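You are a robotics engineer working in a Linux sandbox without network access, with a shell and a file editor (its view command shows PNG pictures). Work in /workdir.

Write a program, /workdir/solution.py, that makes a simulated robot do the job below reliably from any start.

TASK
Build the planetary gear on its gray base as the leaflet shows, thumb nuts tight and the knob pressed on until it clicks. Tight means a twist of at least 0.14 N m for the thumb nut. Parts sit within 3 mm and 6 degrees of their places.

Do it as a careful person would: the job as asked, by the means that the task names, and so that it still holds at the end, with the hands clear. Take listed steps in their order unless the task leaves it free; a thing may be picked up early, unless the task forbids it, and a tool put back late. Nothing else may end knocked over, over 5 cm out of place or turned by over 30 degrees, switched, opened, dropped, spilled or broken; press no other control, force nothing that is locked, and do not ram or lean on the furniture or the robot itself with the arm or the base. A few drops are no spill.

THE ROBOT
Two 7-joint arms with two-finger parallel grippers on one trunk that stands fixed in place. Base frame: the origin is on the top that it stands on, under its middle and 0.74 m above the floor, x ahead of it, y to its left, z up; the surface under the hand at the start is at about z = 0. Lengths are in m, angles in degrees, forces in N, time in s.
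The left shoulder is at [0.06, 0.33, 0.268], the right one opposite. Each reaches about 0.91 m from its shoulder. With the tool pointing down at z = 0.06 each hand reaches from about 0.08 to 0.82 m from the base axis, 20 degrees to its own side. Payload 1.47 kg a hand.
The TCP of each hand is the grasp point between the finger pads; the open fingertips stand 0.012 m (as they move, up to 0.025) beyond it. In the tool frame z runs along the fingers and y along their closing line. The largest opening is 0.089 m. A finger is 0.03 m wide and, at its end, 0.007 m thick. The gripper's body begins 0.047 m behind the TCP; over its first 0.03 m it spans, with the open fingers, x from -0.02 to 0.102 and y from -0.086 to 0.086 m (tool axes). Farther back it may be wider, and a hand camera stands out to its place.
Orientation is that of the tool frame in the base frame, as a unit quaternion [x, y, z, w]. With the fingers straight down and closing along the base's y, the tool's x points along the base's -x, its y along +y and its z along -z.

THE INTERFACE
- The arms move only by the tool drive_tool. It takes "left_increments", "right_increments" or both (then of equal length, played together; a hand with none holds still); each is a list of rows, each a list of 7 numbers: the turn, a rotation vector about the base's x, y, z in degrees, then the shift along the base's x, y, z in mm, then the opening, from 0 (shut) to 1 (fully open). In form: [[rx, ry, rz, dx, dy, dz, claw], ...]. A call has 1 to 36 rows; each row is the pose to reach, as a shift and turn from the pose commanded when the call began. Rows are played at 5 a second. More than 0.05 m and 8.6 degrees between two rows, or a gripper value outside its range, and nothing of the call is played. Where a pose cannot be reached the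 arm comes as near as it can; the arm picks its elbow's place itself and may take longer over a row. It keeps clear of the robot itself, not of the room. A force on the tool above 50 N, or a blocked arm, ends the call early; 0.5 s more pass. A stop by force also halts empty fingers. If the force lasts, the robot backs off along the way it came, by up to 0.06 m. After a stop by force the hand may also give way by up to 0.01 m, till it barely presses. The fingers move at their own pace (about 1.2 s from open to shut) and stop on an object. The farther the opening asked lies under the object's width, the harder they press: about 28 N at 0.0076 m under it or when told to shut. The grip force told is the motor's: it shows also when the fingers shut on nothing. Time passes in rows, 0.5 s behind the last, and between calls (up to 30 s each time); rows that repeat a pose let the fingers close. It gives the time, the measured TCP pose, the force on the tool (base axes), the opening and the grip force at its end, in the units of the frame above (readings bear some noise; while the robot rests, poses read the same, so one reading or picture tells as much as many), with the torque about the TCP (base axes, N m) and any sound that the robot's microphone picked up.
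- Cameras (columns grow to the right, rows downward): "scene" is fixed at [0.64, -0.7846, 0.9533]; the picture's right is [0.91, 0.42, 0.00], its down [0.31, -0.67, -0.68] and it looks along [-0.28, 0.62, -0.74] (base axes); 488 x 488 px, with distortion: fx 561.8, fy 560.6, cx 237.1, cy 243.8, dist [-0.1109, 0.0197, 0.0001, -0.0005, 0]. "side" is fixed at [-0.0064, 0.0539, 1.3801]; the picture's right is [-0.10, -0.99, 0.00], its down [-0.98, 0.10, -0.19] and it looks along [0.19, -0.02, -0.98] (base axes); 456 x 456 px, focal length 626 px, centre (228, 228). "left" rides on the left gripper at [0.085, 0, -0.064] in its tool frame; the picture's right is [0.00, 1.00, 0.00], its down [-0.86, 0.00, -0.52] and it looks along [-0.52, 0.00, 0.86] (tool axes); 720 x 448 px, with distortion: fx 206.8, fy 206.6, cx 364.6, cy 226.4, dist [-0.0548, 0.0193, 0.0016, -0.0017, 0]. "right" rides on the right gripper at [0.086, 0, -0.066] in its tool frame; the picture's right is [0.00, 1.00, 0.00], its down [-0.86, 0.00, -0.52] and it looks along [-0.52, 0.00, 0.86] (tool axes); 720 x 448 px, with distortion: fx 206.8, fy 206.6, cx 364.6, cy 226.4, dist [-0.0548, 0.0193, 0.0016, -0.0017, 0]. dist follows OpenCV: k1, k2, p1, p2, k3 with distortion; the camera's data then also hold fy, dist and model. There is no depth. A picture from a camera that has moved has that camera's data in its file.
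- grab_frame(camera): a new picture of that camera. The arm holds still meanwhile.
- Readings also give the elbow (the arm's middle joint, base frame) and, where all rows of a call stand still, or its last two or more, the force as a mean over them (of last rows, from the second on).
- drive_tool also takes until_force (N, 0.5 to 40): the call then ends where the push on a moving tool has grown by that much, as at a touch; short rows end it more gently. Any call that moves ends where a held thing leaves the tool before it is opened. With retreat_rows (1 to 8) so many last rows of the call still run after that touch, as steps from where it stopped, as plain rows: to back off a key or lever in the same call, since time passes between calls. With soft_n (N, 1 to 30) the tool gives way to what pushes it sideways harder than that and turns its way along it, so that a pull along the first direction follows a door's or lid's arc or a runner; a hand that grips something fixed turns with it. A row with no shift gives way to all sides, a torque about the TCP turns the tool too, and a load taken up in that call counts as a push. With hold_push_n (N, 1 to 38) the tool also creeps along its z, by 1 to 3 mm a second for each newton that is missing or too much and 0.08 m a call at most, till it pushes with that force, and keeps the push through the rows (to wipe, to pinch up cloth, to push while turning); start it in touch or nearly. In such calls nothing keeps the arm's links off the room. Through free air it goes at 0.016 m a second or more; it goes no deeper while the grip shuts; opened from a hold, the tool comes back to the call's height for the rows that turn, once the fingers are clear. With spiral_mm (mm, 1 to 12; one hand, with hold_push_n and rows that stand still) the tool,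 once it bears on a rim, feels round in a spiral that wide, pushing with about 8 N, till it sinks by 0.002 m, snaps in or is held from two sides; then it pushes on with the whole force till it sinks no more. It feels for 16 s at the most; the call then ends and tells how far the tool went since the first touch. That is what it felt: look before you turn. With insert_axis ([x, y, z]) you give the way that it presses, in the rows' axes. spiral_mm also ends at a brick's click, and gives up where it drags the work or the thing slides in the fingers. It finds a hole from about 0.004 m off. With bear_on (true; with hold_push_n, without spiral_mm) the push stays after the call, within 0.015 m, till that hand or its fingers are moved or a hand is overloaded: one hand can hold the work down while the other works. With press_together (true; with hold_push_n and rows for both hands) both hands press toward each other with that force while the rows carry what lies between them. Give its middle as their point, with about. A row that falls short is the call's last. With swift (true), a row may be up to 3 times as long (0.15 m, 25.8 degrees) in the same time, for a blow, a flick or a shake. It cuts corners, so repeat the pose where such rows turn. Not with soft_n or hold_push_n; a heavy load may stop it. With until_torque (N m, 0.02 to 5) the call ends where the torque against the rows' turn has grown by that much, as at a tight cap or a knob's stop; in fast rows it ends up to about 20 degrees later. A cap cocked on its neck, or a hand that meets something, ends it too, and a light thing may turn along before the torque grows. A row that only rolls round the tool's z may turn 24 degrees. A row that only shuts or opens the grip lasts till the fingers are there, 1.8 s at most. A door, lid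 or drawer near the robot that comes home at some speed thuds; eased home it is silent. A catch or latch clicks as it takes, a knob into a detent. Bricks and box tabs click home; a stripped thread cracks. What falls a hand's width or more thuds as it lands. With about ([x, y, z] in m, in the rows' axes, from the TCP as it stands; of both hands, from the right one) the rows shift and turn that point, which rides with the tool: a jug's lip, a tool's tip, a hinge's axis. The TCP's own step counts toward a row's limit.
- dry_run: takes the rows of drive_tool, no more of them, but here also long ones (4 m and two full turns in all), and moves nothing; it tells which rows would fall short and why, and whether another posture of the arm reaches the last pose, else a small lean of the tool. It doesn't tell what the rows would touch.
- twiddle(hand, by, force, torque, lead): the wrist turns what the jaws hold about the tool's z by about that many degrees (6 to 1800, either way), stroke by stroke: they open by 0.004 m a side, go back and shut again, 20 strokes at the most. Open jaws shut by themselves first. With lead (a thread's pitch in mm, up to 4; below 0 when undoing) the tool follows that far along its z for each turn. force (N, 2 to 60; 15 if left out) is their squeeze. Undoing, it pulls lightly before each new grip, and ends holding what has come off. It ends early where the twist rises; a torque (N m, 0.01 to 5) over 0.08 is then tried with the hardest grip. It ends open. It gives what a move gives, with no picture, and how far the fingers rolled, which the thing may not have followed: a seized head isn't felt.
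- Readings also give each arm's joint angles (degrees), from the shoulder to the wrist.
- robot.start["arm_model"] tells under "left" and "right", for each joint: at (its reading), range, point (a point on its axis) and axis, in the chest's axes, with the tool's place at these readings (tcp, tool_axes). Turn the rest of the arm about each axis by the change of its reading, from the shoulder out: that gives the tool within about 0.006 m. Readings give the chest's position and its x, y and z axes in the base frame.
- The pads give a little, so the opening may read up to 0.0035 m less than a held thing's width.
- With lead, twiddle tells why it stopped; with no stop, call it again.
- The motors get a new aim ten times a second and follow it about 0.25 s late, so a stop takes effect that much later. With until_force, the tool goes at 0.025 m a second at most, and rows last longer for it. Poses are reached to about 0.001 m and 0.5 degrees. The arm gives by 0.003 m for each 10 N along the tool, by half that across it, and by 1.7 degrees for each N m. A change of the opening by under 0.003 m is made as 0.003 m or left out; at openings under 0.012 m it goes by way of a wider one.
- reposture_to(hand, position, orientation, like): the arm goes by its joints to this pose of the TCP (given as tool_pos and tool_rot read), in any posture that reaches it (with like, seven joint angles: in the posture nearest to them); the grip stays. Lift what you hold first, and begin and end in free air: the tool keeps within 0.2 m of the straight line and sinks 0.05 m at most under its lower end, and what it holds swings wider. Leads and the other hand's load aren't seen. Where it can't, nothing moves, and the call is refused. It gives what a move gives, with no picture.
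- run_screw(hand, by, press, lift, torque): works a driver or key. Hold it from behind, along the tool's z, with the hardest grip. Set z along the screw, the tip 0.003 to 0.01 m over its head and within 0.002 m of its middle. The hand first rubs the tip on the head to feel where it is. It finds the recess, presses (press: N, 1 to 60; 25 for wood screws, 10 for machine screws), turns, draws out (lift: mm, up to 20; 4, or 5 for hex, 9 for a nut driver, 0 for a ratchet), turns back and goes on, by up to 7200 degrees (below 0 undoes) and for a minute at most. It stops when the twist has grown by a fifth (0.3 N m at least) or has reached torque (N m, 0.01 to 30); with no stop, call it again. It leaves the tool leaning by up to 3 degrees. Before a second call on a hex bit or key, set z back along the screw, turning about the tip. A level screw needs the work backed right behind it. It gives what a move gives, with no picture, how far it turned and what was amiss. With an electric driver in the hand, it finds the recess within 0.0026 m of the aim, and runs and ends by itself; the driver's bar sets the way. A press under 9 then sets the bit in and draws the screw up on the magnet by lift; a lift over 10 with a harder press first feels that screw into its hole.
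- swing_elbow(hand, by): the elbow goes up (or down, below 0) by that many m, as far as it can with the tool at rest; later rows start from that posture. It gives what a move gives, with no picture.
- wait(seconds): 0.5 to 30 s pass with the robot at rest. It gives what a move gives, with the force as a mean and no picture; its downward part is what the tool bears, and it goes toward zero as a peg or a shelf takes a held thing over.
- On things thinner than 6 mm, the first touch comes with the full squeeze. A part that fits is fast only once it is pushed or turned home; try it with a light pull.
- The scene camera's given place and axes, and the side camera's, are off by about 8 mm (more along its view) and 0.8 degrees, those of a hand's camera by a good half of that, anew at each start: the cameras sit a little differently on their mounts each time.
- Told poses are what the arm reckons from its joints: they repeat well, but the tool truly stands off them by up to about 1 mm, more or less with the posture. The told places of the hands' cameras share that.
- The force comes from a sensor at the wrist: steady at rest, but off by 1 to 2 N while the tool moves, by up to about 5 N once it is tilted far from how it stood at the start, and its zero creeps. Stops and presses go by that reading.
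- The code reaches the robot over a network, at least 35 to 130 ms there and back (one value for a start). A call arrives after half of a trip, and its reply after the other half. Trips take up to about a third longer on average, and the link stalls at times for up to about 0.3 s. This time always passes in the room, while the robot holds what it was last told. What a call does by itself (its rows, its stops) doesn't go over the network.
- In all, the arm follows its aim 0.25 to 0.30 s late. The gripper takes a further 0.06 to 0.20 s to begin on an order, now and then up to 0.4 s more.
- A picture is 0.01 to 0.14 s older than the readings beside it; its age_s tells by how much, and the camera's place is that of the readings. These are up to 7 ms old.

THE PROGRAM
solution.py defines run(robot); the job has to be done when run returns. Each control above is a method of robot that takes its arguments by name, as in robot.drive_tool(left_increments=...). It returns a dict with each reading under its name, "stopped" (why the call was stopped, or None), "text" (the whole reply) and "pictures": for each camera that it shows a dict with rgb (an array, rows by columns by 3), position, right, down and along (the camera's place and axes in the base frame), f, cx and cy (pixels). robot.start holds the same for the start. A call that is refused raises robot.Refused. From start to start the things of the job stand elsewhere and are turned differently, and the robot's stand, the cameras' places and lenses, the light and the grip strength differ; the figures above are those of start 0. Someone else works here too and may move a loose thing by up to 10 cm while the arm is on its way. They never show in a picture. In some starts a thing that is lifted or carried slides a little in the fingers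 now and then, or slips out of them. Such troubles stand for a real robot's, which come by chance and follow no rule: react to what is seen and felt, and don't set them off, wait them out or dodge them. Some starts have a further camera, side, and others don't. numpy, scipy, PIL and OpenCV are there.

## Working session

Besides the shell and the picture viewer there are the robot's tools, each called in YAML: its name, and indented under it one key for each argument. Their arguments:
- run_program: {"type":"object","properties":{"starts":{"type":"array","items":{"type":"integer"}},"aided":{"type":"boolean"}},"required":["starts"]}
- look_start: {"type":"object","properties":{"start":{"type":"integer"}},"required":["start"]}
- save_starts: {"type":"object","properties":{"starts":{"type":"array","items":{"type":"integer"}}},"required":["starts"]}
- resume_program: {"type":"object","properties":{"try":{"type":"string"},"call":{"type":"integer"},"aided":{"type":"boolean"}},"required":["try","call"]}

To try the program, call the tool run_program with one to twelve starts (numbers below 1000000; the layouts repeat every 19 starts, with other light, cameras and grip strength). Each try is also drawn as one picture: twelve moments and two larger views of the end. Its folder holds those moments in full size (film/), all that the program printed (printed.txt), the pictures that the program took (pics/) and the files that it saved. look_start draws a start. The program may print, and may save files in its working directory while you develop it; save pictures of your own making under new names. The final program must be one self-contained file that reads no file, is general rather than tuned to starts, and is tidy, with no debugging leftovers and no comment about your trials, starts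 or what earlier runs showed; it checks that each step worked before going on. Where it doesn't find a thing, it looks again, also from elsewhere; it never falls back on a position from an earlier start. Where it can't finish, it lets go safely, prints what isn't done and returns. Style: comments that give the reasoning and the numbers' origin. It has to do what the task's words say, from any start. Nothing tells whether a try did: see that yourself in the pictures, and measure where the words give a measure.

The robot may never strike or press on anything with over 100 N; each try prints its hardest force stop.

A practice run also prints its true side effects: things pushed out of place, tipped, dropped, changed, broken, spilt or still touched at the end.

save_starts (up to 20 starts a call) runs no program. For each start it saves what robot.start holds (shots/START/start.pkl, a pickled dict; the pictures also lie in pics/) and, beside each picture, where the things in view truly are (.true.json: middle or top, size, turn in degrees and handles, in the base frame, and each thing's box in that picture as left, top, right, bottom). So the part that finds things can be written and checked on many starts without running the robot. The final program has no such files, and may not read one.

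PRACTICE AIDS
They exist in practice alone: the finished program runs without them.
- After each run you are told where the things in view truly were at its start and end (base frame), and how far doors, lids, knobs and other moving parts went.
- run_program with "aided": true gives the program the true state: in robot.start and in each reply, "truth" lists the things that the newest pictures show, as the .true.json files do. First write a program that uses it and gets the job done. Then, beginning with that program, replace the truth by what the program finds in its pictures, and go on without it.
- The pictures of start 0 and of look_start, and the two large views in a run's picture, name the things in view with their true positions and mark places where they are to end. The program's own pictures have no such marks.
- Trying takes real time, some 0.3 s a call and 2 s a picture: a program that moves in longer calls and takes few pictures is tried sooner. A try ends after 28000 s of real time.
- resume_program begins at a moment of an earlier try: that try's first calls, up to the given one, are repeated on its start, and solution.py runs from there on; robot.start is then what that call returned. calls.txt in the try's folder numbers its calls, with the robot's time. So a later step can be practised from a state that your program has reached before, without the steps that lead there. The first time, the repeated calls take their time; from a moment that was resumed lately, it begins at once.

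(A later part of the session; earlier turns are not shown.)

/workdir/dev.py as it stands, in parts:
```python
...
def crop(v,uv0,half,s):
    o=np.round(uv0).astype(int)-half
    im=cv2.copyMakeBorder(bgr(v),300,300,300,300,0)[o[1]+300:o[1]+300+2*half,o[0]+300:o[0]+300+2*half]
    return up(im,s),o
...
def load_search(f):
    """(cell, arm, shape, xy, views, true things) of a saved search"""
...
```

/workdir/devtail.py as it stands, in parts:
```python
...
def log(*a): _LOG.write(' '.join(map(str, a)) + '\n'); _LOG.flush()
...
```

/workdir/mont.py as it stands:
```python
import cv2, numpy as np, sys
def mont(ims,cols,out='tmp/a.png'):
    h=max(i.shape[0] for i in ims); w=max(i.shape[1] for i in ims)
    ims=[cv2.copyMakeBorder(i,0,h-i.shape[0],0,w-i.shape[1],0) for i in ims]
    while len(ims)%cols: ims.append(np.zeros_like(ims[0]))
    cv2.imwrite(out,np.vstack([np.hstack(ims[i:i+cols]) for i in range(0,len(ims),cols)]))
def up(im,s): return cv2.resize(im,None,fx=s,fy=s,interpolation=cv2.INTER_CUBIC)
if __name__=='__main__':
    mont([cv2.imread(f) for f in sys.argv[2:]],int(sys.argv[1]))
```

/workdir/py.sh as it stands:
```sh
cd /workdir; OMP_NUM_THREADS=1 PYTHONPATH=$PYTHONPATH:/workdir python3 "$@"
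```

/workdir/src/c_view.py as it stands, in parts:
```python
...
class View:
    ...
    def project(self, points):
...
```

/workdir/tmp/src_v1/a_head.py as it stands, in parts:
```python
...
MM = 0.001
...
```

```bash
cd /workdir && cat > seg.sh <<'E'
# usage: seg.sh RUNDIR PATTERN N  -> N compact log lines from the first match on
grep -m1 -A${3:-15} -E "$2" /workdir/runs/$1/log.txt | grep -v 'pic#' | sed -E 's/ T\[[^]]*\]//; s/STOP the force.*as was as/STOP/; s/hold_push_n.*spiral_mm/spiral/; s/, .insert_axis.*-1\]\}//; s/.until_force.: /uf/' | cut -c1-${4:-125}
E
sh seg.sh 033_start51 '#S pin pic 63' 14; sh seg.sh 033_start47 '#S bush pic 62' 16; sh seg.sh 033_start52 '#S thum pic 154' 12
cat > tmp/t27.py <<'E'
import os,sys; os.chdir('/workdir'); sys.path.insert(0,'.')
from dev import *
ims=[]
for f,p in (('033_start47/search062',(296,390,26)),('033_start51/search063',(329,15,3)),('033_start52/search154',(335,215,52)),('033_start53/search060',(312,68,9))):
    c,arm,sh,xy,V,T=load_search('runs/'+f+'.pkl')
    ims.append(np.hstack([crop(v,np.clip(v.project(np.array(p)*MM),0,[720,448]),50,3)[0] for v in V]))
cv2.imwrite('tmp/a.png',np.vstack(ims))
E
sh py.sh tmp/t27.py
```

```text
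#S pin pic 63 at [315 129] 4 views 4s [329.1 15.3 2.0] tilt 89 m0.54 TRUE [-1.1 2.7 2.0] yaw 0 tilt 90
#F pin pin[338 -6]54
 168 repo l 301 [269.6 468.4 380.9] y8.4 F[-0.3 -0.3 0.0] g14.8   
 169 repo r 308 [336.7 -4.3 139.9] y-68.5 F[-0.1 0.0 -1.0] g88.9   
 170 driv r 313 [336.9 -3.7 49.6] y-68.5 F[-0.1 -0.5 -1.0] g22.0 {uf5}  
 172 driv r 314 [336.7 -3.8 45.5] y-68.4 F[-0.4 0.2 -0.6] g22.0 {uf5} STOP 
## The pin: the fingers didn't get down beside it.
 173 driv r 315 [336.8 -3.7 45.5] y-67.8 F[-0.7 0.0 -1.2] g29.3   
 174 driv r 317 [336.7 -4.3 90.5] y-67.9 F[-0.3 -0.3 -1.0] g29.3   
 175 driv r 318 [336.8 -4.6 139.4] y-68.0 F[0.1 0.1 -1.3] g29.3   
#F pin pin[338 -6]54
 176 repo r 324 [269.8 -571.5 380.0] y-23.7 F[0.3 0.0 0.0] g29.3   
 177 repo l 329 [323.8 27.7 140.0] y111.5 F[-0.4 0.0 0.1] g14.8   
 178 driv l 334 [323.6 28.0 46.4] y111.6 F[-0.4 0.0 0.1] g21.7 {uf5}  
#S bush pic 62 at [298 407] 4 views 7s [296.1 390.4 26.0] tilt 105 m0.39 TRUE [0.9 1.6 0.0] yaw 0 tilt 104
#F bushing bus[298 400]39 bus[498 437]56
 187 repo l 316 [292.2 372.9 140.2] y-103.5 F[-0.4 0.3 0.2] g0.0   
 188 driv l 320 [292.3 373.0 79.9] y-103.5 F[-0.1 0.5 0.2] g33.9 {uf5}  
 190 driv l 321 [292.6 373.3 78.6] y-103.6 F[0.0 0.8 0.8] g33.9 {uf5} STOP 
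## The bushing: the fingers didn't get down beside it.
 191 driv l 322 [292.6 373.3 78.5] y-103.5 F[0.0 0.5 0.2] g40.8   
 192 driv l 324 [291.6 373.3 124.2] y-103.5 F[0.2 0.3 0.4] g40.8   
 193 driv l 325 [291.5 373.1 140.2] y-103.5 F[0.0 0.5 0.1] g40.8   
#F bushing bus[298 400]39 bus[498 437]56
 194 repo l 326 [291.5 373.1 140.1] y-103.5 F[0.0 0.5 0.1] g40.8   
 195 driv l 329 [291.7 373.2 79.5] y-103.5 F[-0.1 0.5 0.2] g33.9 {uf5}  
 197 driv l 330 [291.9 374.1 78.0] y-103.6 F[-0.5 1.4 0.6] g33.9 {uf5} STOP 
## The bushing: the fingers didn't get down beside it.
 198 driv l 332 [292.0 372.7 78.0] y-103.6 F[0.1 0.4 0.2] g41.3   
#S thum pic 154 at [297 187] 4 views 7s [335.5 215.4 52.5] tilt 1 m0.44 
#F thumb nut thu[336 215]44 thu[498 468]67
 533 repo l 1167 [335.4 215.3 140.5] y74.9 F[-0.2 1.0 0.1] g0.0   
 534 driv l 1170 [335.3 215.0 103.7] y74.9 F[0.0 0.9 0.2] g34.9 {uf5}  
 536 driv l 1172 [334.9 214.6 80.3] y75.4 F[-0.2 0.9 0.0] g34.9 {uf5}  
 537 driv l 1173 [334.7 214.7 80.3] y75.4 F[-0.6 1.5 0.2] g20.4   
 538 driv l 1175 [330.8 215.8 90.9] y75.4 F[-2.5 0.9 -21.8] g20.8   
 539 driv l 1176 [335.5 214.5 145.2] y75.5 F[0.1 0.8 0.1] g0.0  STOP the held thing left the tool; the commanded pose i 
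## The thumb nut: it slipped out of the fingers.
 540 repo l 1178 [335.3 214.3 140.2] y22.1 F[0.0 1.0 0.2] g0.0   
 542 repo l 1181 [335.5 214.4 139.9] y112.6 F[-0.2 1.1 0.2] g0.0   
```

View /workdir/tmp/a.png

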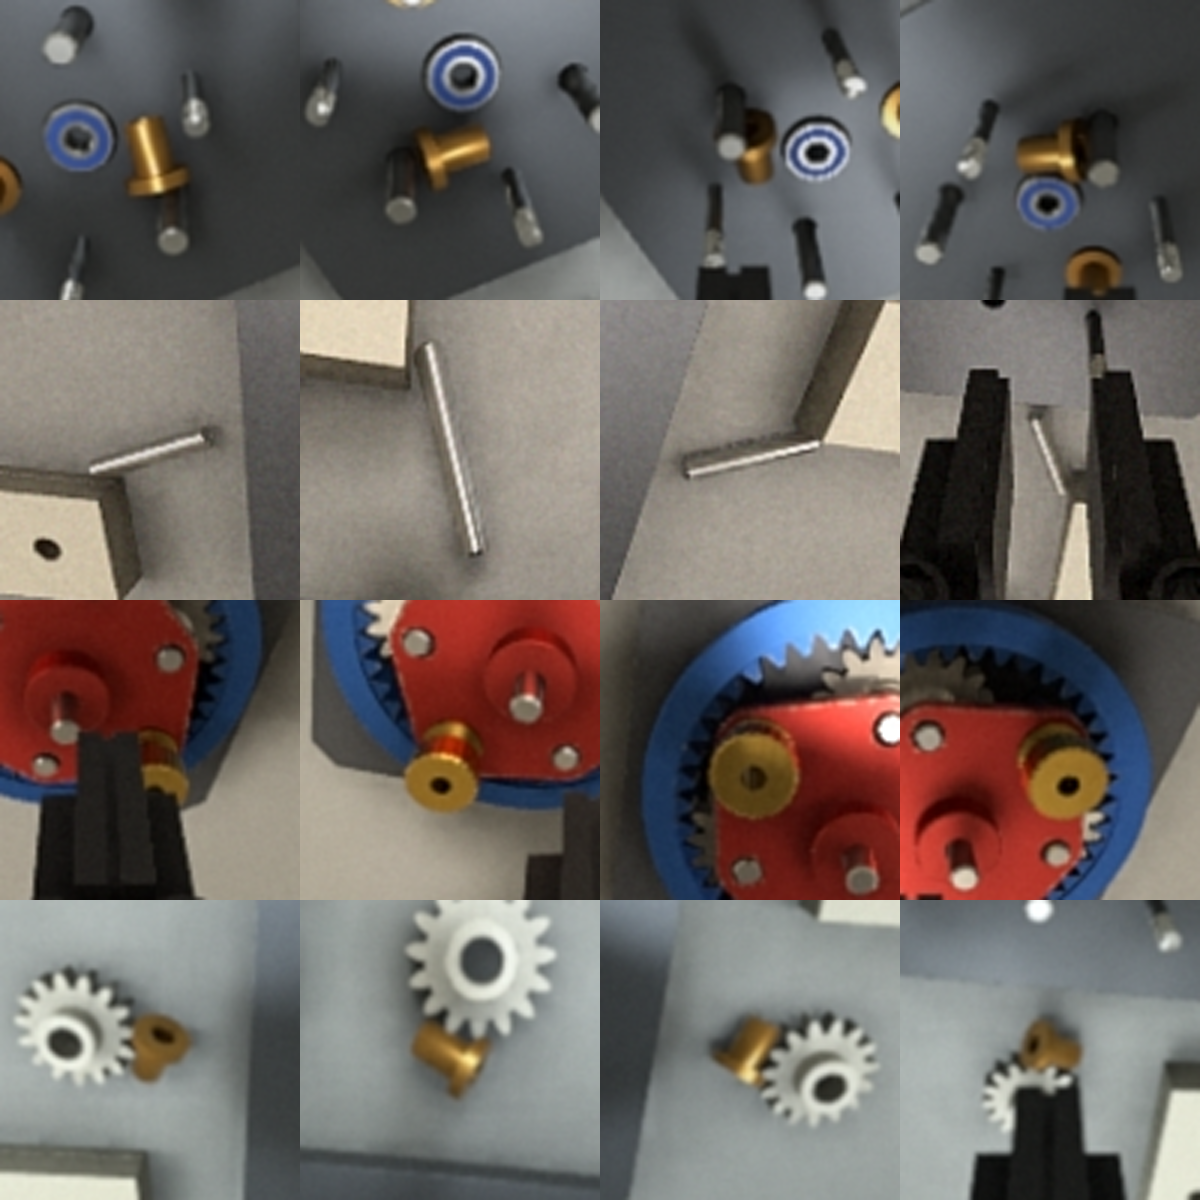

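```bash
cd /workdir; ls; wc -l src/*.py; cat mk.sh; ls runs | tail -20
```

```text
__pycache__
cam.py
dev.py
devtail.py
fitbase0.py
kin0.py
lg.sh
lib0.py
log.txt
mk.sh
mont.py
pics
py.sh
runs
seg.sh
shots
show.sh
solution.py
src
start0
tmp
topview.py
   50 src/a_head.py
  187 src/b_arm.py
  119 src/c_view.py
   96 src/d_base.py
  332 src/e_shape.py
  249 src/g_cell.py
  230 src/h_job.py
  245 src/i_build.py
 1508 total
# usage: mk.sh extra.py  -> solution.py = program + dev tail + extra
cd /workdir; cat src/*.py devtail.py "$@" > solution.py; python3 -m py_compile solution.py
027_start38
027_start42
027_start46
028_start11
028_start38
028_start39
028_start41
028_start42
028_start46
029_start42
030_start46
031_start46
032_start47
032_start48
032_start49
032_start50
033_start47
033_start51
033_start52
033_start53
```

```bash
cd /workdir; cat src/a_head.py src/b_arm.py
```

```text
"""Builds the planetary gear of the leaflet on its gray base.

Only the two hand cameras are used. Each is first calibrated on the base, whose outline and holes
are known. Every part is then looked at from straight above, taken from the top, looked at again
in the fingers, set in by feel and checked in a picture before the next one is fetched.

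Lengths are in m and angles in degrees unless a name or a comment says otherwise.
"""
import math
from collections import namedtuple

import cv2
import numpy as np
from scipy.ndimage import gaussian_filter1d
from scipy.optimize import least_squares
from scipy.spatial.transform import Rotation

MM = 0.001
X, Y, Z = np.eye(3)


class Stuck(Exception):
    """The job can't be carried on; the text says why."""


def polar(radius, angle):
    a = np.radians(angle)
    return np.stack([radius * np.cos(a), radius * np.sin(a)], -1)


def bearing_of(v):
    return math.degrees(math.atan2(v[1], v[0]))


def wrap(angle, period=360.0):
    return (angle + period / 2) % period - period / 2


def at(xy, z):
    xy = np.asarray(xy, float)[..., :2]
    return np.concatenate([xy, np.broadcast_to(z, xy.shape[:-1])[..., None]], -1)


def unit(v):
    return v / np.maximum(np.linalg.norm(v, axis=-1, keepdims=True), 1e-12)


def spin(angle):
    return Rotation.from_euler("z", angle, degrees=True)


# ---------------------------------------------------------------------------------------------
# The arms
# ---------------------------------------------------------------------------------------------

FULL_GAP = 89 * MM
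TIP = 25 * MM           # the fingertips stand this far beyond the TCP at openings under 40 mm
CAMERA_OUT, CAMERA_UP = 85 * MM, 65 * MM
TRAVEL_Z = 0.14         # TCP height of an empty hand: its tips clear the finished gear by 29 mm


class Setback(Exception):
    """One attempt has failed; another may work."""


class Lost(Setback):
    """A part is not where it should be; it has to be sought near the place given."""

    def __init__(self, why, place):
        super().__init__(why)
        self.place = place[:2]


def tool(yaw, lean=0.0):
    """Fingers down. At yaw 0 the camera is on the -x side; a lean above 0 raises the camera."""
    return Rotation.from_euler("ZY", [yaw, 180 + lean], degrees=True)


def hand_balls(gap):
    """The hand as balls (x, y, z, radius) in the tool frame, sized from the robot's description."""
    balls = [(85, 0, -66, 22), (50, 0, -85, 20), (0, 0, -87, 40), (-50, 0, -135, 35),
             (0, 0, -165, 50), (0, 0, -235, 55)]
    for s in (-1, 1):
        y = gap / MM / 2
        balls += [(x, s * (y + 3.5), 21.5, 3.5) for x in (-11.5, 0, 11.5)]      # pad
        balls += [(x, s * (y + 10.5), 13.5, 3.5) for x in (-5, 5)]              # its backing
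        balls += [(0, s * (y + 16), -18, 12), (0, s * 52, -45, 15), (0, s * 45, -87, 40)]
    return np.array(balls) * MM


class Arm:
    """One arm with its hand and camera."""

    def __init__(self, robot, side):
        self.robot, self.side, self.reply = robot, side, robot.start
        self.sign = 1 if side == "left" else -1
        model = robot.start["arm_model"][side]
        self.shoulder = np.array(robot.start["chest position"]) + model["point"][1]
        self.shoulder[:2] = (np.array(robot.start["chest position"]) + model["point"][0])[:2]
        self.limits = np.array(model["range"])
        self.aim, self.aim_rot, self.aim_gap = self.pos, self.rot, FULL_GAP
        self.mount = np.zeros(6)
        self.base = None        # the base as this arm reckons it
        self.wall = math.inf    # y of the wall on the left
        self.parked = False
        self.held = None        # the part in its fingers, in the tool frame

    def read(self, name):
        return np.array(self.reply[f"{self.side}_{name}"], float)

    @property
    def pos(self):
        return self.read("tool_pos")

    @property
    def rot(self):
        return Rotation.from_quat(self.read("tool_rot"))

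    @property
    def gap(self):
        return float(self.read("finger_gap"))

    @property
    def yaw(self):
        return bearing_of(self.aim_rot.apply([0, 1, 0])) - 90

    @property
    def load(self):
        """The held part in the robot's frame."""
        return self.held.out_of(self.pos, self.rot)

    def bearing(self, xy):
        return bearing_of(np.asarray(xy)[:2] - self.shoulder[:2])

    def distance(self, xy):
        return float(np.linalg.norm(np.asarray(xy)[:2] - self.shoulder[:2]))

    def within_reach(self, pos, least=0.215):
        """The nearest place, on the same line from the shoulder, where the hand can point down."""
        b = self.bearing(pos)
        for distance in np.arange(np.clip(self.distance(pos), least, 0.68), 0.69, 0.01):
            pos = at(self.shoulder[:2] + polar(distance, b), pos[2])
            if self.posture(pos, tool(b + 180)) is not None:
                break
        return pos

    def posture(self, pos, rot):
        """Joint angles with the elbow straight above the arm's line, or None if there are none.

        Left to itself the arm lets its elbow drift outward, toward the wall; in this posture it
        takes the least room. The link sizes are those of the arm's model.
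        """
        upper, upper_bend = math.hypot(0.293, 0.0525), math.atan2(0.0525, 0.293)
        fore, fore_bend = math.hypot(0.3425, 0.0775), math.atan2(0.0775, 0.3425)
        flange = pos - rot.apply([0, 0, 0.247]) - self.shoulder
        wrist = flange - at(polar(0.076, bearing_of(flange)), 0.0)
        for _ in range(30):     # the wrist's 76 mm offset turns with the forearm, hence the loop
            span = np.linalg.norm(wrist)
            if not 0.1 < span < upper + fore - 0.008:
                return None
            slant = math.acos(wrist[2] / span)
            j2 = slant - math.acos((upper ** 2 + span ** 2 - fore ** 2) / (2 * upper * span)) - upper_bend
            pitch = slant + math.acos((fore ** 2 + span ** 2 - upper ** 2) / (2 * fore * span)) + fore_bend
            j1 = math.atan2(wrist[1], wrist[0])
            j5, j6, j7 = (Rotation.from_euler("ZY", [j1, pitch]).inv() * rot).as_euler("ZYZ")
            miss = flange + rot.apply(at(polar(0.076, -math.degrees(j7)), 0.0)) - wrist
            if np.linalg.norm(miss) < MM:
                joints = np.degrees([j1, j2, 0, pitch - j2, j5, j6, j7])
                joints[::2] *= -self.sign
                joints[6] = wrap(joints[6] - 180)
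                free = (joints > self.limits[:, 0] + 2) & (joints < self.limits[:, 1] - 2)
                # Near the shoulder the elbow leans back, and its housing stands 0.11 m to the side.
                elbow = self.shoulder[1] + upper * math.sin(j2 + upper_bend) * math.sin(j1)
                bulge = 0.11 * math.cos(j1) + 0.055 * abs(math.sin(j1))
                return joints if free.all() and elbow + bulge < self.wall else None
            wrist = wrist + 0.6 * miss
        return None

    def finish(self, reply, guarded=False):
        """Takes a reply. After a stop the next rows count from where the hand stands."""
        self.reply, self.parked, stop = reply, False, reply["stopped"]
        if stop:
            self.aim, self.aim_rot = self.pos, self.rot
        if self.held and (self.gap < 4 * MM or "left the tool" in str(stop)):     # the thinnest part is 8 mm wide
            self.held = None
            raise Lost("it slipped out of the fingers", self.pos)
        if stop and not guarded:
            raise Setback(stop)
        return stop

    def drive(self, pos=None, rot=None, gap=None, step=0.03, rest=1, **options):
        """A straight move in rows of the given step. Gives the reason of a stop, or None."""
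        pos = self.aim if pos is None else np.asarray(pos, float)
        rot = self.aim_rot if rot is None else rot
        self.aim_gap = self.aim_gap if gap is None else min(gap, FULL_GAP)
        shift, turn = pos - self.aim, (rot * self.aim_rot.inv()).as_rotvec(degrees=True)
        n = min(36 - rest, math.ceil(max(np.linalg.norm(shift) / step, np.linalg.norm(turn) / 8, 1)))
        rows = [[*map(float, turn * k / n), *map(float, shift * k / n / MM), self.aim_gap / FULL_GAP]
                for k in [*range(1, n + 1)] + [n] * rest]
        reply = self.robot.drive_tool(**{f"{self.side}_increments": rows}, **options)
        self.aim, self.aim_rot = pos, rot
        return self.finish(reply, guarded=bool(options))

    def steer(self, pos, rot, **options):
        """Like drive, but adds what the arm fell short by last time: friction holds it back alike on a like way."""
        return self.drive(pos + self.aim - self.pos, self.aim_rot * self.rot.inv() * rot, **options)

    def feel(self, width):
        """Feels in a spiral of this width (mm) for a hole under the held part, and pushes it in. Gives whether it found one."""
        found = self.drive(rest=4, hold_push_n=8, spiral_mm=width, insert_axis=[0, 0, -1])
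        self.aim, self.aim_rot = self.pos, self.rot
        return bool(found)

    def rise(self, z, step=0.03):
        if self.aim[2] < z:
            self.drive(at(self.aim, z), step=step, rest=0)

    def travel(self, pos, rot):
        """A move by the joints through free air. Gives whether the hand got there."""
        joints = self.posture(pos, rot)
        if joints is None:
            return False
        try:
            reply = self.robot.reposture_to(hand=self.side, position=[*map(float, pos)],
                                            orientation=[*map(float, rot.as_quat())], like=[*map(float, joints)])
        except self.robot.Refused:
            return False
        self.aim, self.aim_rot = np.asarray(pos, float), rot
        self.finish(reply)
        return np.linalg.norm(self.pos - pos) < 5 * MM

    def view(self):
        view = View(self.robot.grab_frame(camera=self.side)["pictures"][self.side], self.mount)
        if self.base is not None:
            view.spare_fingers(self.pos, self.rot, self.gap)
        return view
```

```bash
cd /workdir; cat src/c_view.py src/d_base.py
```

```text
# ---------------------------------------------------------------------------------------------
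# Pictures
# ---------------------------------------------------------------------------------------------

FINGER_ROW, BODY_ROW = 250, 350     # the fingers show below the first row, the gripper's body below the second


def sample(image, uv):
    """The image's values at the pixels uv (any shape); zero outside."""
    flat = np.asarray(uv, np.float32).reshape(-1, 2)
    # cv2.remap takes maps of under 32768 a side, so the list is folded into rows.
    grid = np.zeros((len(flat) // 256 + 1, 256, 2), np.float32)
    grid.reshape(-1, 2)[:len(flat)] = flat
    out = cv2.remap(image, grid, None, cv2.INTER_LINEAR, borderValue=0)
    return out.reshape((-1,) + image.shape[2:])[:len(flat)].reshape(uv.shape[:-1] + image.shape[2:])


class View:
    """One picture of a hand camera, with the camera's place."""

    def __init__(self, picture, mount):
        self.focal = np.array([picture["f"], picture.get("fy", picture["f"])])
        self.middle = np.array([picture["cx"], picture["cy"]])
        self.dist = np.array(picture.get("dist", [0.0] * 5), float)
        axes = Rotation.from_matrix([picture["right"], picture["down"], picture["along"]]).as_matrix()
        self.told = np.array(picture["position"], float), axes
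        self.remount(mount)
        self.rgb = np.asarray(picture["rgb"], np.float32)
        # Logarithms make contrasts independent of the light; the 12 keeps the grain of black down.
        r, g, b = cv2.split(np.log(cv2.GaussianBlur(self.rgb, (0, 0), 0.6) + 12))
        self.tone = cv2.merge([(r + g + b) / 3, r - g, b - (r + g) / 2])    # light, red, blue
        gx, gy = (cv2.Sobel(self.tone, -1, *d) / 8 for d in ((1, 0), (0, 1)))
        xx, yy, xy = (gx * gx).sum(2), (gy * gy).sum(2), (gx * gy).sum(2)
        # Edge direction as the doubled angle, so that an edge counts whichever side is lighter.
        # Its length levels off at 1 from a slope of about 3 % a pixel, well above the grain.
        self.lines = cv2.merge([xx - yy, 2 * xy]) / (xx + yy + 0.03 ** 2)[..., None]
        self.busy = cv2.dilate((np.linalg.norm(self.lines, axis=2) > 0.5).astype(np.uint8), np.ones((13, 13)))
        self.table = np.median(self.tone[:FINGER_ROW:4, 100:-100:4].reshape(-1, 3), 0)
        self.clear = np.zeros(xx.shape, np.uint8)
        self.clear[4:FINGER_ROW, 4:-4] = 1

    def spare_fingers(self, pos, rot, gap):
        """With a calibrated camera all of the picture can be used but the fingers themselves."""
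        self.clear[4:BODY_ROW, 4:-4] = 1
        tip = np.interp(gap, [40 * MM, FULL_GAP], [TIP, 13 * MM]) / MM
        # Pad, backing and link of a finger, each as (half width, y beyond the gap, z) of its corners.
        pad = [(15.5, y, z) for y in (-0.3, 8) for z in (tip + 0.5, tip - 45)]
        backing = [(9, 2, tip - 8), (9, 15, tip - 8), (13, 2, tip - 45), (13, 21, tip - 45)]
        link = [(13, 2, tip - 40), (13, 21, tip - 40), (17, 2, -50), (17, 66, -50)]
        for side in (-1, 1):
            for piece in (pad, backing, link):
                corners = np.array([(k * x, side * (gap / MM / 2 + y), z) for x, y, z in piece for k in (-1, 1)])
                uv = self.project(pos + rot.apply(corners * MM))
                cv2.fillConvexPoly(self.clear, cv2.convexHull(np.round(uv).astype(np.int32)), 0)

    def remount(self, mount):
        """Applies a correction of the told place: shift and turn (rad) in the camera's axes."""
        place, axes = self.told
        self.place = place + mount[:3] @ axes
        self.axes = Rotation.from_rotvec(mount[3:6]).as_matrix() @ axes

    def project(self, points):
        x, y, depth = np.tensordot(self.axes, points - self.place, (1, -1))
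        x, y = np.clip(np.array([x, y]) / np.maximum(depth, 1e-3), -3, 3)
        k1, k2, p1, p2, k3 = self.dist
        r2 = x * x + y * y
        s = 1 + r2 * (k1 + r2 * (k2 + r2 * k3))
        bent = [x * s + 2 * p1 * x * y + p2 * (r2 + 2 * x * x), y * s + 2 * p2 * x * y + p1 * (r2 + 2 * y * y)]
        return np.stack(bent, -1) * self.focal + self.middle

    def cast(self, uv, z):
        """Where the rays through the pixels uv meet the level plane at height z."""
        plain = (np.asarray(uv, float).reshape(-1, 1, 2) - self.middle) / self.focal
        xy = cv2.undistortPoints(plain, np.eye(3), self.dist).reshape(-1, 2)
        rays = at(xy, 1.0) @ self.axes
        return self.place + rays * ((z - self.place[2]) / np.minimum(rays[:, 2], -1e-3))[:, None]

    def shows(self, uv):
        """Which pixels lie in the picture and aren't hidden by the hand."""
        return sample(self.clear, uv) > 0

    def coloured(self, colour):
        """Which pixels lie within a colour's bounds."""
        return cv2.inRange(self.tone, self.table + colour[0], self.table + colour[1]) > 0

    def painted(self, uv, colour):
        """Whether most of the pixels along uv's last axis but one lie within a colour's bounds."""
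        tone = sample(self.tone, uv) - self.table
        return ((tone > colour[0]) & (tone < colour[1])).all(-1).mean(-1) > 0.55

    def normals(self, points, tangents):
        """The pixels of edge points and the unit normals of their edges in the picture."""
        uv = self.project(points)
        along = unit(self.project(points + tangents * 0.1 * MM) - uv)
        return uv, np.stack([along[..., 1], -along[..., 0]], -1)

    def agreement(self, uv, normals):
        """Per point: 1 on an edge that runs as expected, 0 on plain ground, -1 on one across."""
        nx, ny = normals[..., 0], normals[..., 1]
        lines = sample(self.lines, uv)
        return lines[..., 0] * (nx * nx - ny * ny) + lines[..., 1] * 2 * nx * ny

    def snap(self, uv, normals, reach):
        """Moves each pixel along its normal, by reach pixels at most, onto the sharpest edge."""
        steps = np.arange(-reach - 2, reach + 2.01, 0.25)
        across = np.stack([normals[:, 1], -normals[:, 0]], -1)
        # Three neighbouring profiles are averaged against the grain.
        profile = sum(sample(self.rgb, (uv + k * across)[:, None] + normals[:, None] * steps[:, None])
                      for k in (-0.7, 0, 0.7)) / 3
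        slope = np.linalg.norm(gaussian_filter1d(profile, 2.5, axis=1, order=1), axis=2)[:, 7:-7]
        slope *= 4 / (profile.mean((1, 2)) + 12)[:, None]
        peak = (slope[:, 1:-1] >= slope[:, :-2]) & (slope[:, 1:-1] > slope[:, 2:])
        merit = slope[:, 1:-1] * peak * np.exp(-0.5 * (steps[8:-8] / reach) ** 2)
        rows, i = np.arange(len(uv)), merit.argmax(1) + 1
        a, b, c = slope[rows, i - 1], slope[rows, i], slope[rows, i + 1]
        shift = steps[i + 7] + 0.125 * (c - a) / np.maximum(2 * b - a - c, 1e-9)
        return uv + normals * shift[:, None], (merit.max(1) > 0) & (b > 0.03)


# ---------------------------------------------------------------------------------------------
# The base
# ---------------------------------------------------------------------------------------------

BASE_HALF, BASE_TOP = 75 * MM, 18 * MM
PIN_CIRCLE, STUD_CIRCLE = 33.75 * MM, 38 * MM
MIDDLE, PIN_HOLES, STUDS = np.zeros((1, 2)), polar(PIN_CIRCLE, [0, 120, 240]), polar(STUD_CIRCLE, [60, 180, 300])


def find_square(view):
    """Searches a picture for the base's outline. Gives (merit, x, y, yaw); the base scores over 0.5."""
    step = 2 * MM
    half = round(BASE_HALF / step)
    grid = np.mgrid[-230:231, -230:231].transpose(1, 2, 0) * step
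    best = (0.0, 0.0, 0.0, 0.0)
    for yaw in range(-45, 45, 3):
        xy = view.place[:2] + grid @ spin(yaw).as_matrix()[:2, :2].T
        uv = view.project(at(xy, BASE_TOP))
        seen = cv2.erode(view.shows(uv).astype(np.float32), np.ones((3, 3)))
        top = sample(view.tone, uv)
        # The base is darker than the table or, where it has a sheen, at least bluer.
        slate = top @ np.float32([-1, -1, 2])
        sides = []
        for axis in (0, 1):
            slope = np.clip(np.gradient(slate, axis=axis) / 0.04, -1, 1) * seen
            for sign in (1, -1):
                # A side is straight for 110 mm (55 cells). The told height of the camera may be
                # 6 % off, which moves each side by 2 cells.
                run = cv2.blur(sign * slope + 0.6 * (1 - seen), (55, 1) if axis == 0 else (1, 55))
                run = cv2.dilate(run, np.ones((5, 1) if axis == 0 else (1, 5)))
                sides.append(np.roll(run, sign * half, axis))
        # It is of one colour, unlike the leaflets and the other kit's tray, and mostly in view.
        colour = cv2.blur(top[..., 1:], (64, 64))
        spread = np.sqrt(np.abs(cv2.blur(top[..., 1:] ** 2, (64, 64)) - colour ** 2).sum(2))
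        merit = (np.min(sides, 0) + np.mean(sides, 0)) / 2 * cv2.blur(seen, (75, 75)) - 2 * spread
        i = np.unravel_index(cv2.GaussianBlur(merit, (0, 0), 1.5).argmax(), merit.shape)
        best = max(best, (float(merit[i]), *xy[i], yaw))
    return best


def circle(radius, z, count, middle=(0.0, 0.0)):
    """Points of a level circle and their tangents."""
    angles = (np.arange(count) + 0.5) * 360 / count
    return at(middle + polar(radius, angles), z), at(polar(1, angles + 90), 0.0)


def base_edges():
    """Edge points of the base's top in its own frame: 80 of the sides, then the pocket and the holes."""
    run = np.linspace(-60 * MM, 60 * MM, 20)[:, None]
    edges = [(at(polar(BASE_HALF, a) + run * polar(1, a + 90), BASE_TOP), at(0 * run + polar(1, a + 90), 0.0))
             for a in (0, 90, 180, 270)]
    edges += [circle(11.7 * MM, BASE_TOP, 24)]
    edges += [circle(4.5 * MM, BASE_TOP, 12, polar(PIN_CIRCLE, a)) for a in (0, 120, 240)]
    return [np.concatenate(e) for e in zip(*edges)]


def calibrate(views, base, depth):
    """Fits the camera's mount and the base's place to pictures taken all round the base.

    depth is a first guess of the mount's error along the view, where it is largest. Gives the
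    mount, the base as (x, y, yaw) and the share of the outline that the fit meets.
    """
    def placed(p):
        points, tangents = base_edges()
        turn = spin(math.degrees(p[8]))
        return turn.apply(points) + at(p[6:8], 0.0), turn.apply(tangents)

    def misses(p, found):
        points, out = placed(p)[0], []
        for view, (use, uv, normals) in zip(views, found):
            view.remount(p[:6])
            out.append(((view.project(points[use]) - uv) * normals).sum(1))
        return np.concatenate(out)

    p = np.array([0, 0, depth, 0, 0, 0, base[0], base[1], math.radians(base[2])])
    prior = p.copy()
    spread = np.array([5, 5, 15, 10, 10, 10, 1e3, 1e3, 1e5]) * MM
    for reach in (22, 14, 8, 4, 2, 1.5):
        for view in views:
            view.remount(p[:6])
        if reach == 2:      # the outline has four turns; the pins' holes tell which one it is
            turns = [p + np.eye(9)[8] * k * math.pi / 2 for k in (0, 1, 2, -1)]
            p = max(turns, key=lambda q: sum(v.agreement(*v.normals(*placed(q)))[104:].sum() for v in views))
        points, tangents = placed(p)
        found = []
        for view in views:
            uv, normals = view.normals(points, tangents)
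            edge, use = view.snap(uv, normals, reach)
            use &= view.shows(uv) & ((np.arange(len(uv)) < 80) | (reach <= 2))
            found.append((use, edge[use], normals[use]))
        p = least_squares(lambda q: np.r_[misses(q, found), 0.3 * (q - prior) / spread], p, x_scale=MM,
                          loss="cauchy", f_scale=max(0.3, reach / 6), max_nfev=25).x
    met = (np.abs(misses(p, found)) < 0.7).sum() / sum(v.shows(v.project(points)).sum() for v in views)
    return p[:6], np.array([p[6], p[7], wrap(math.degrees(p[8]))]), met
```

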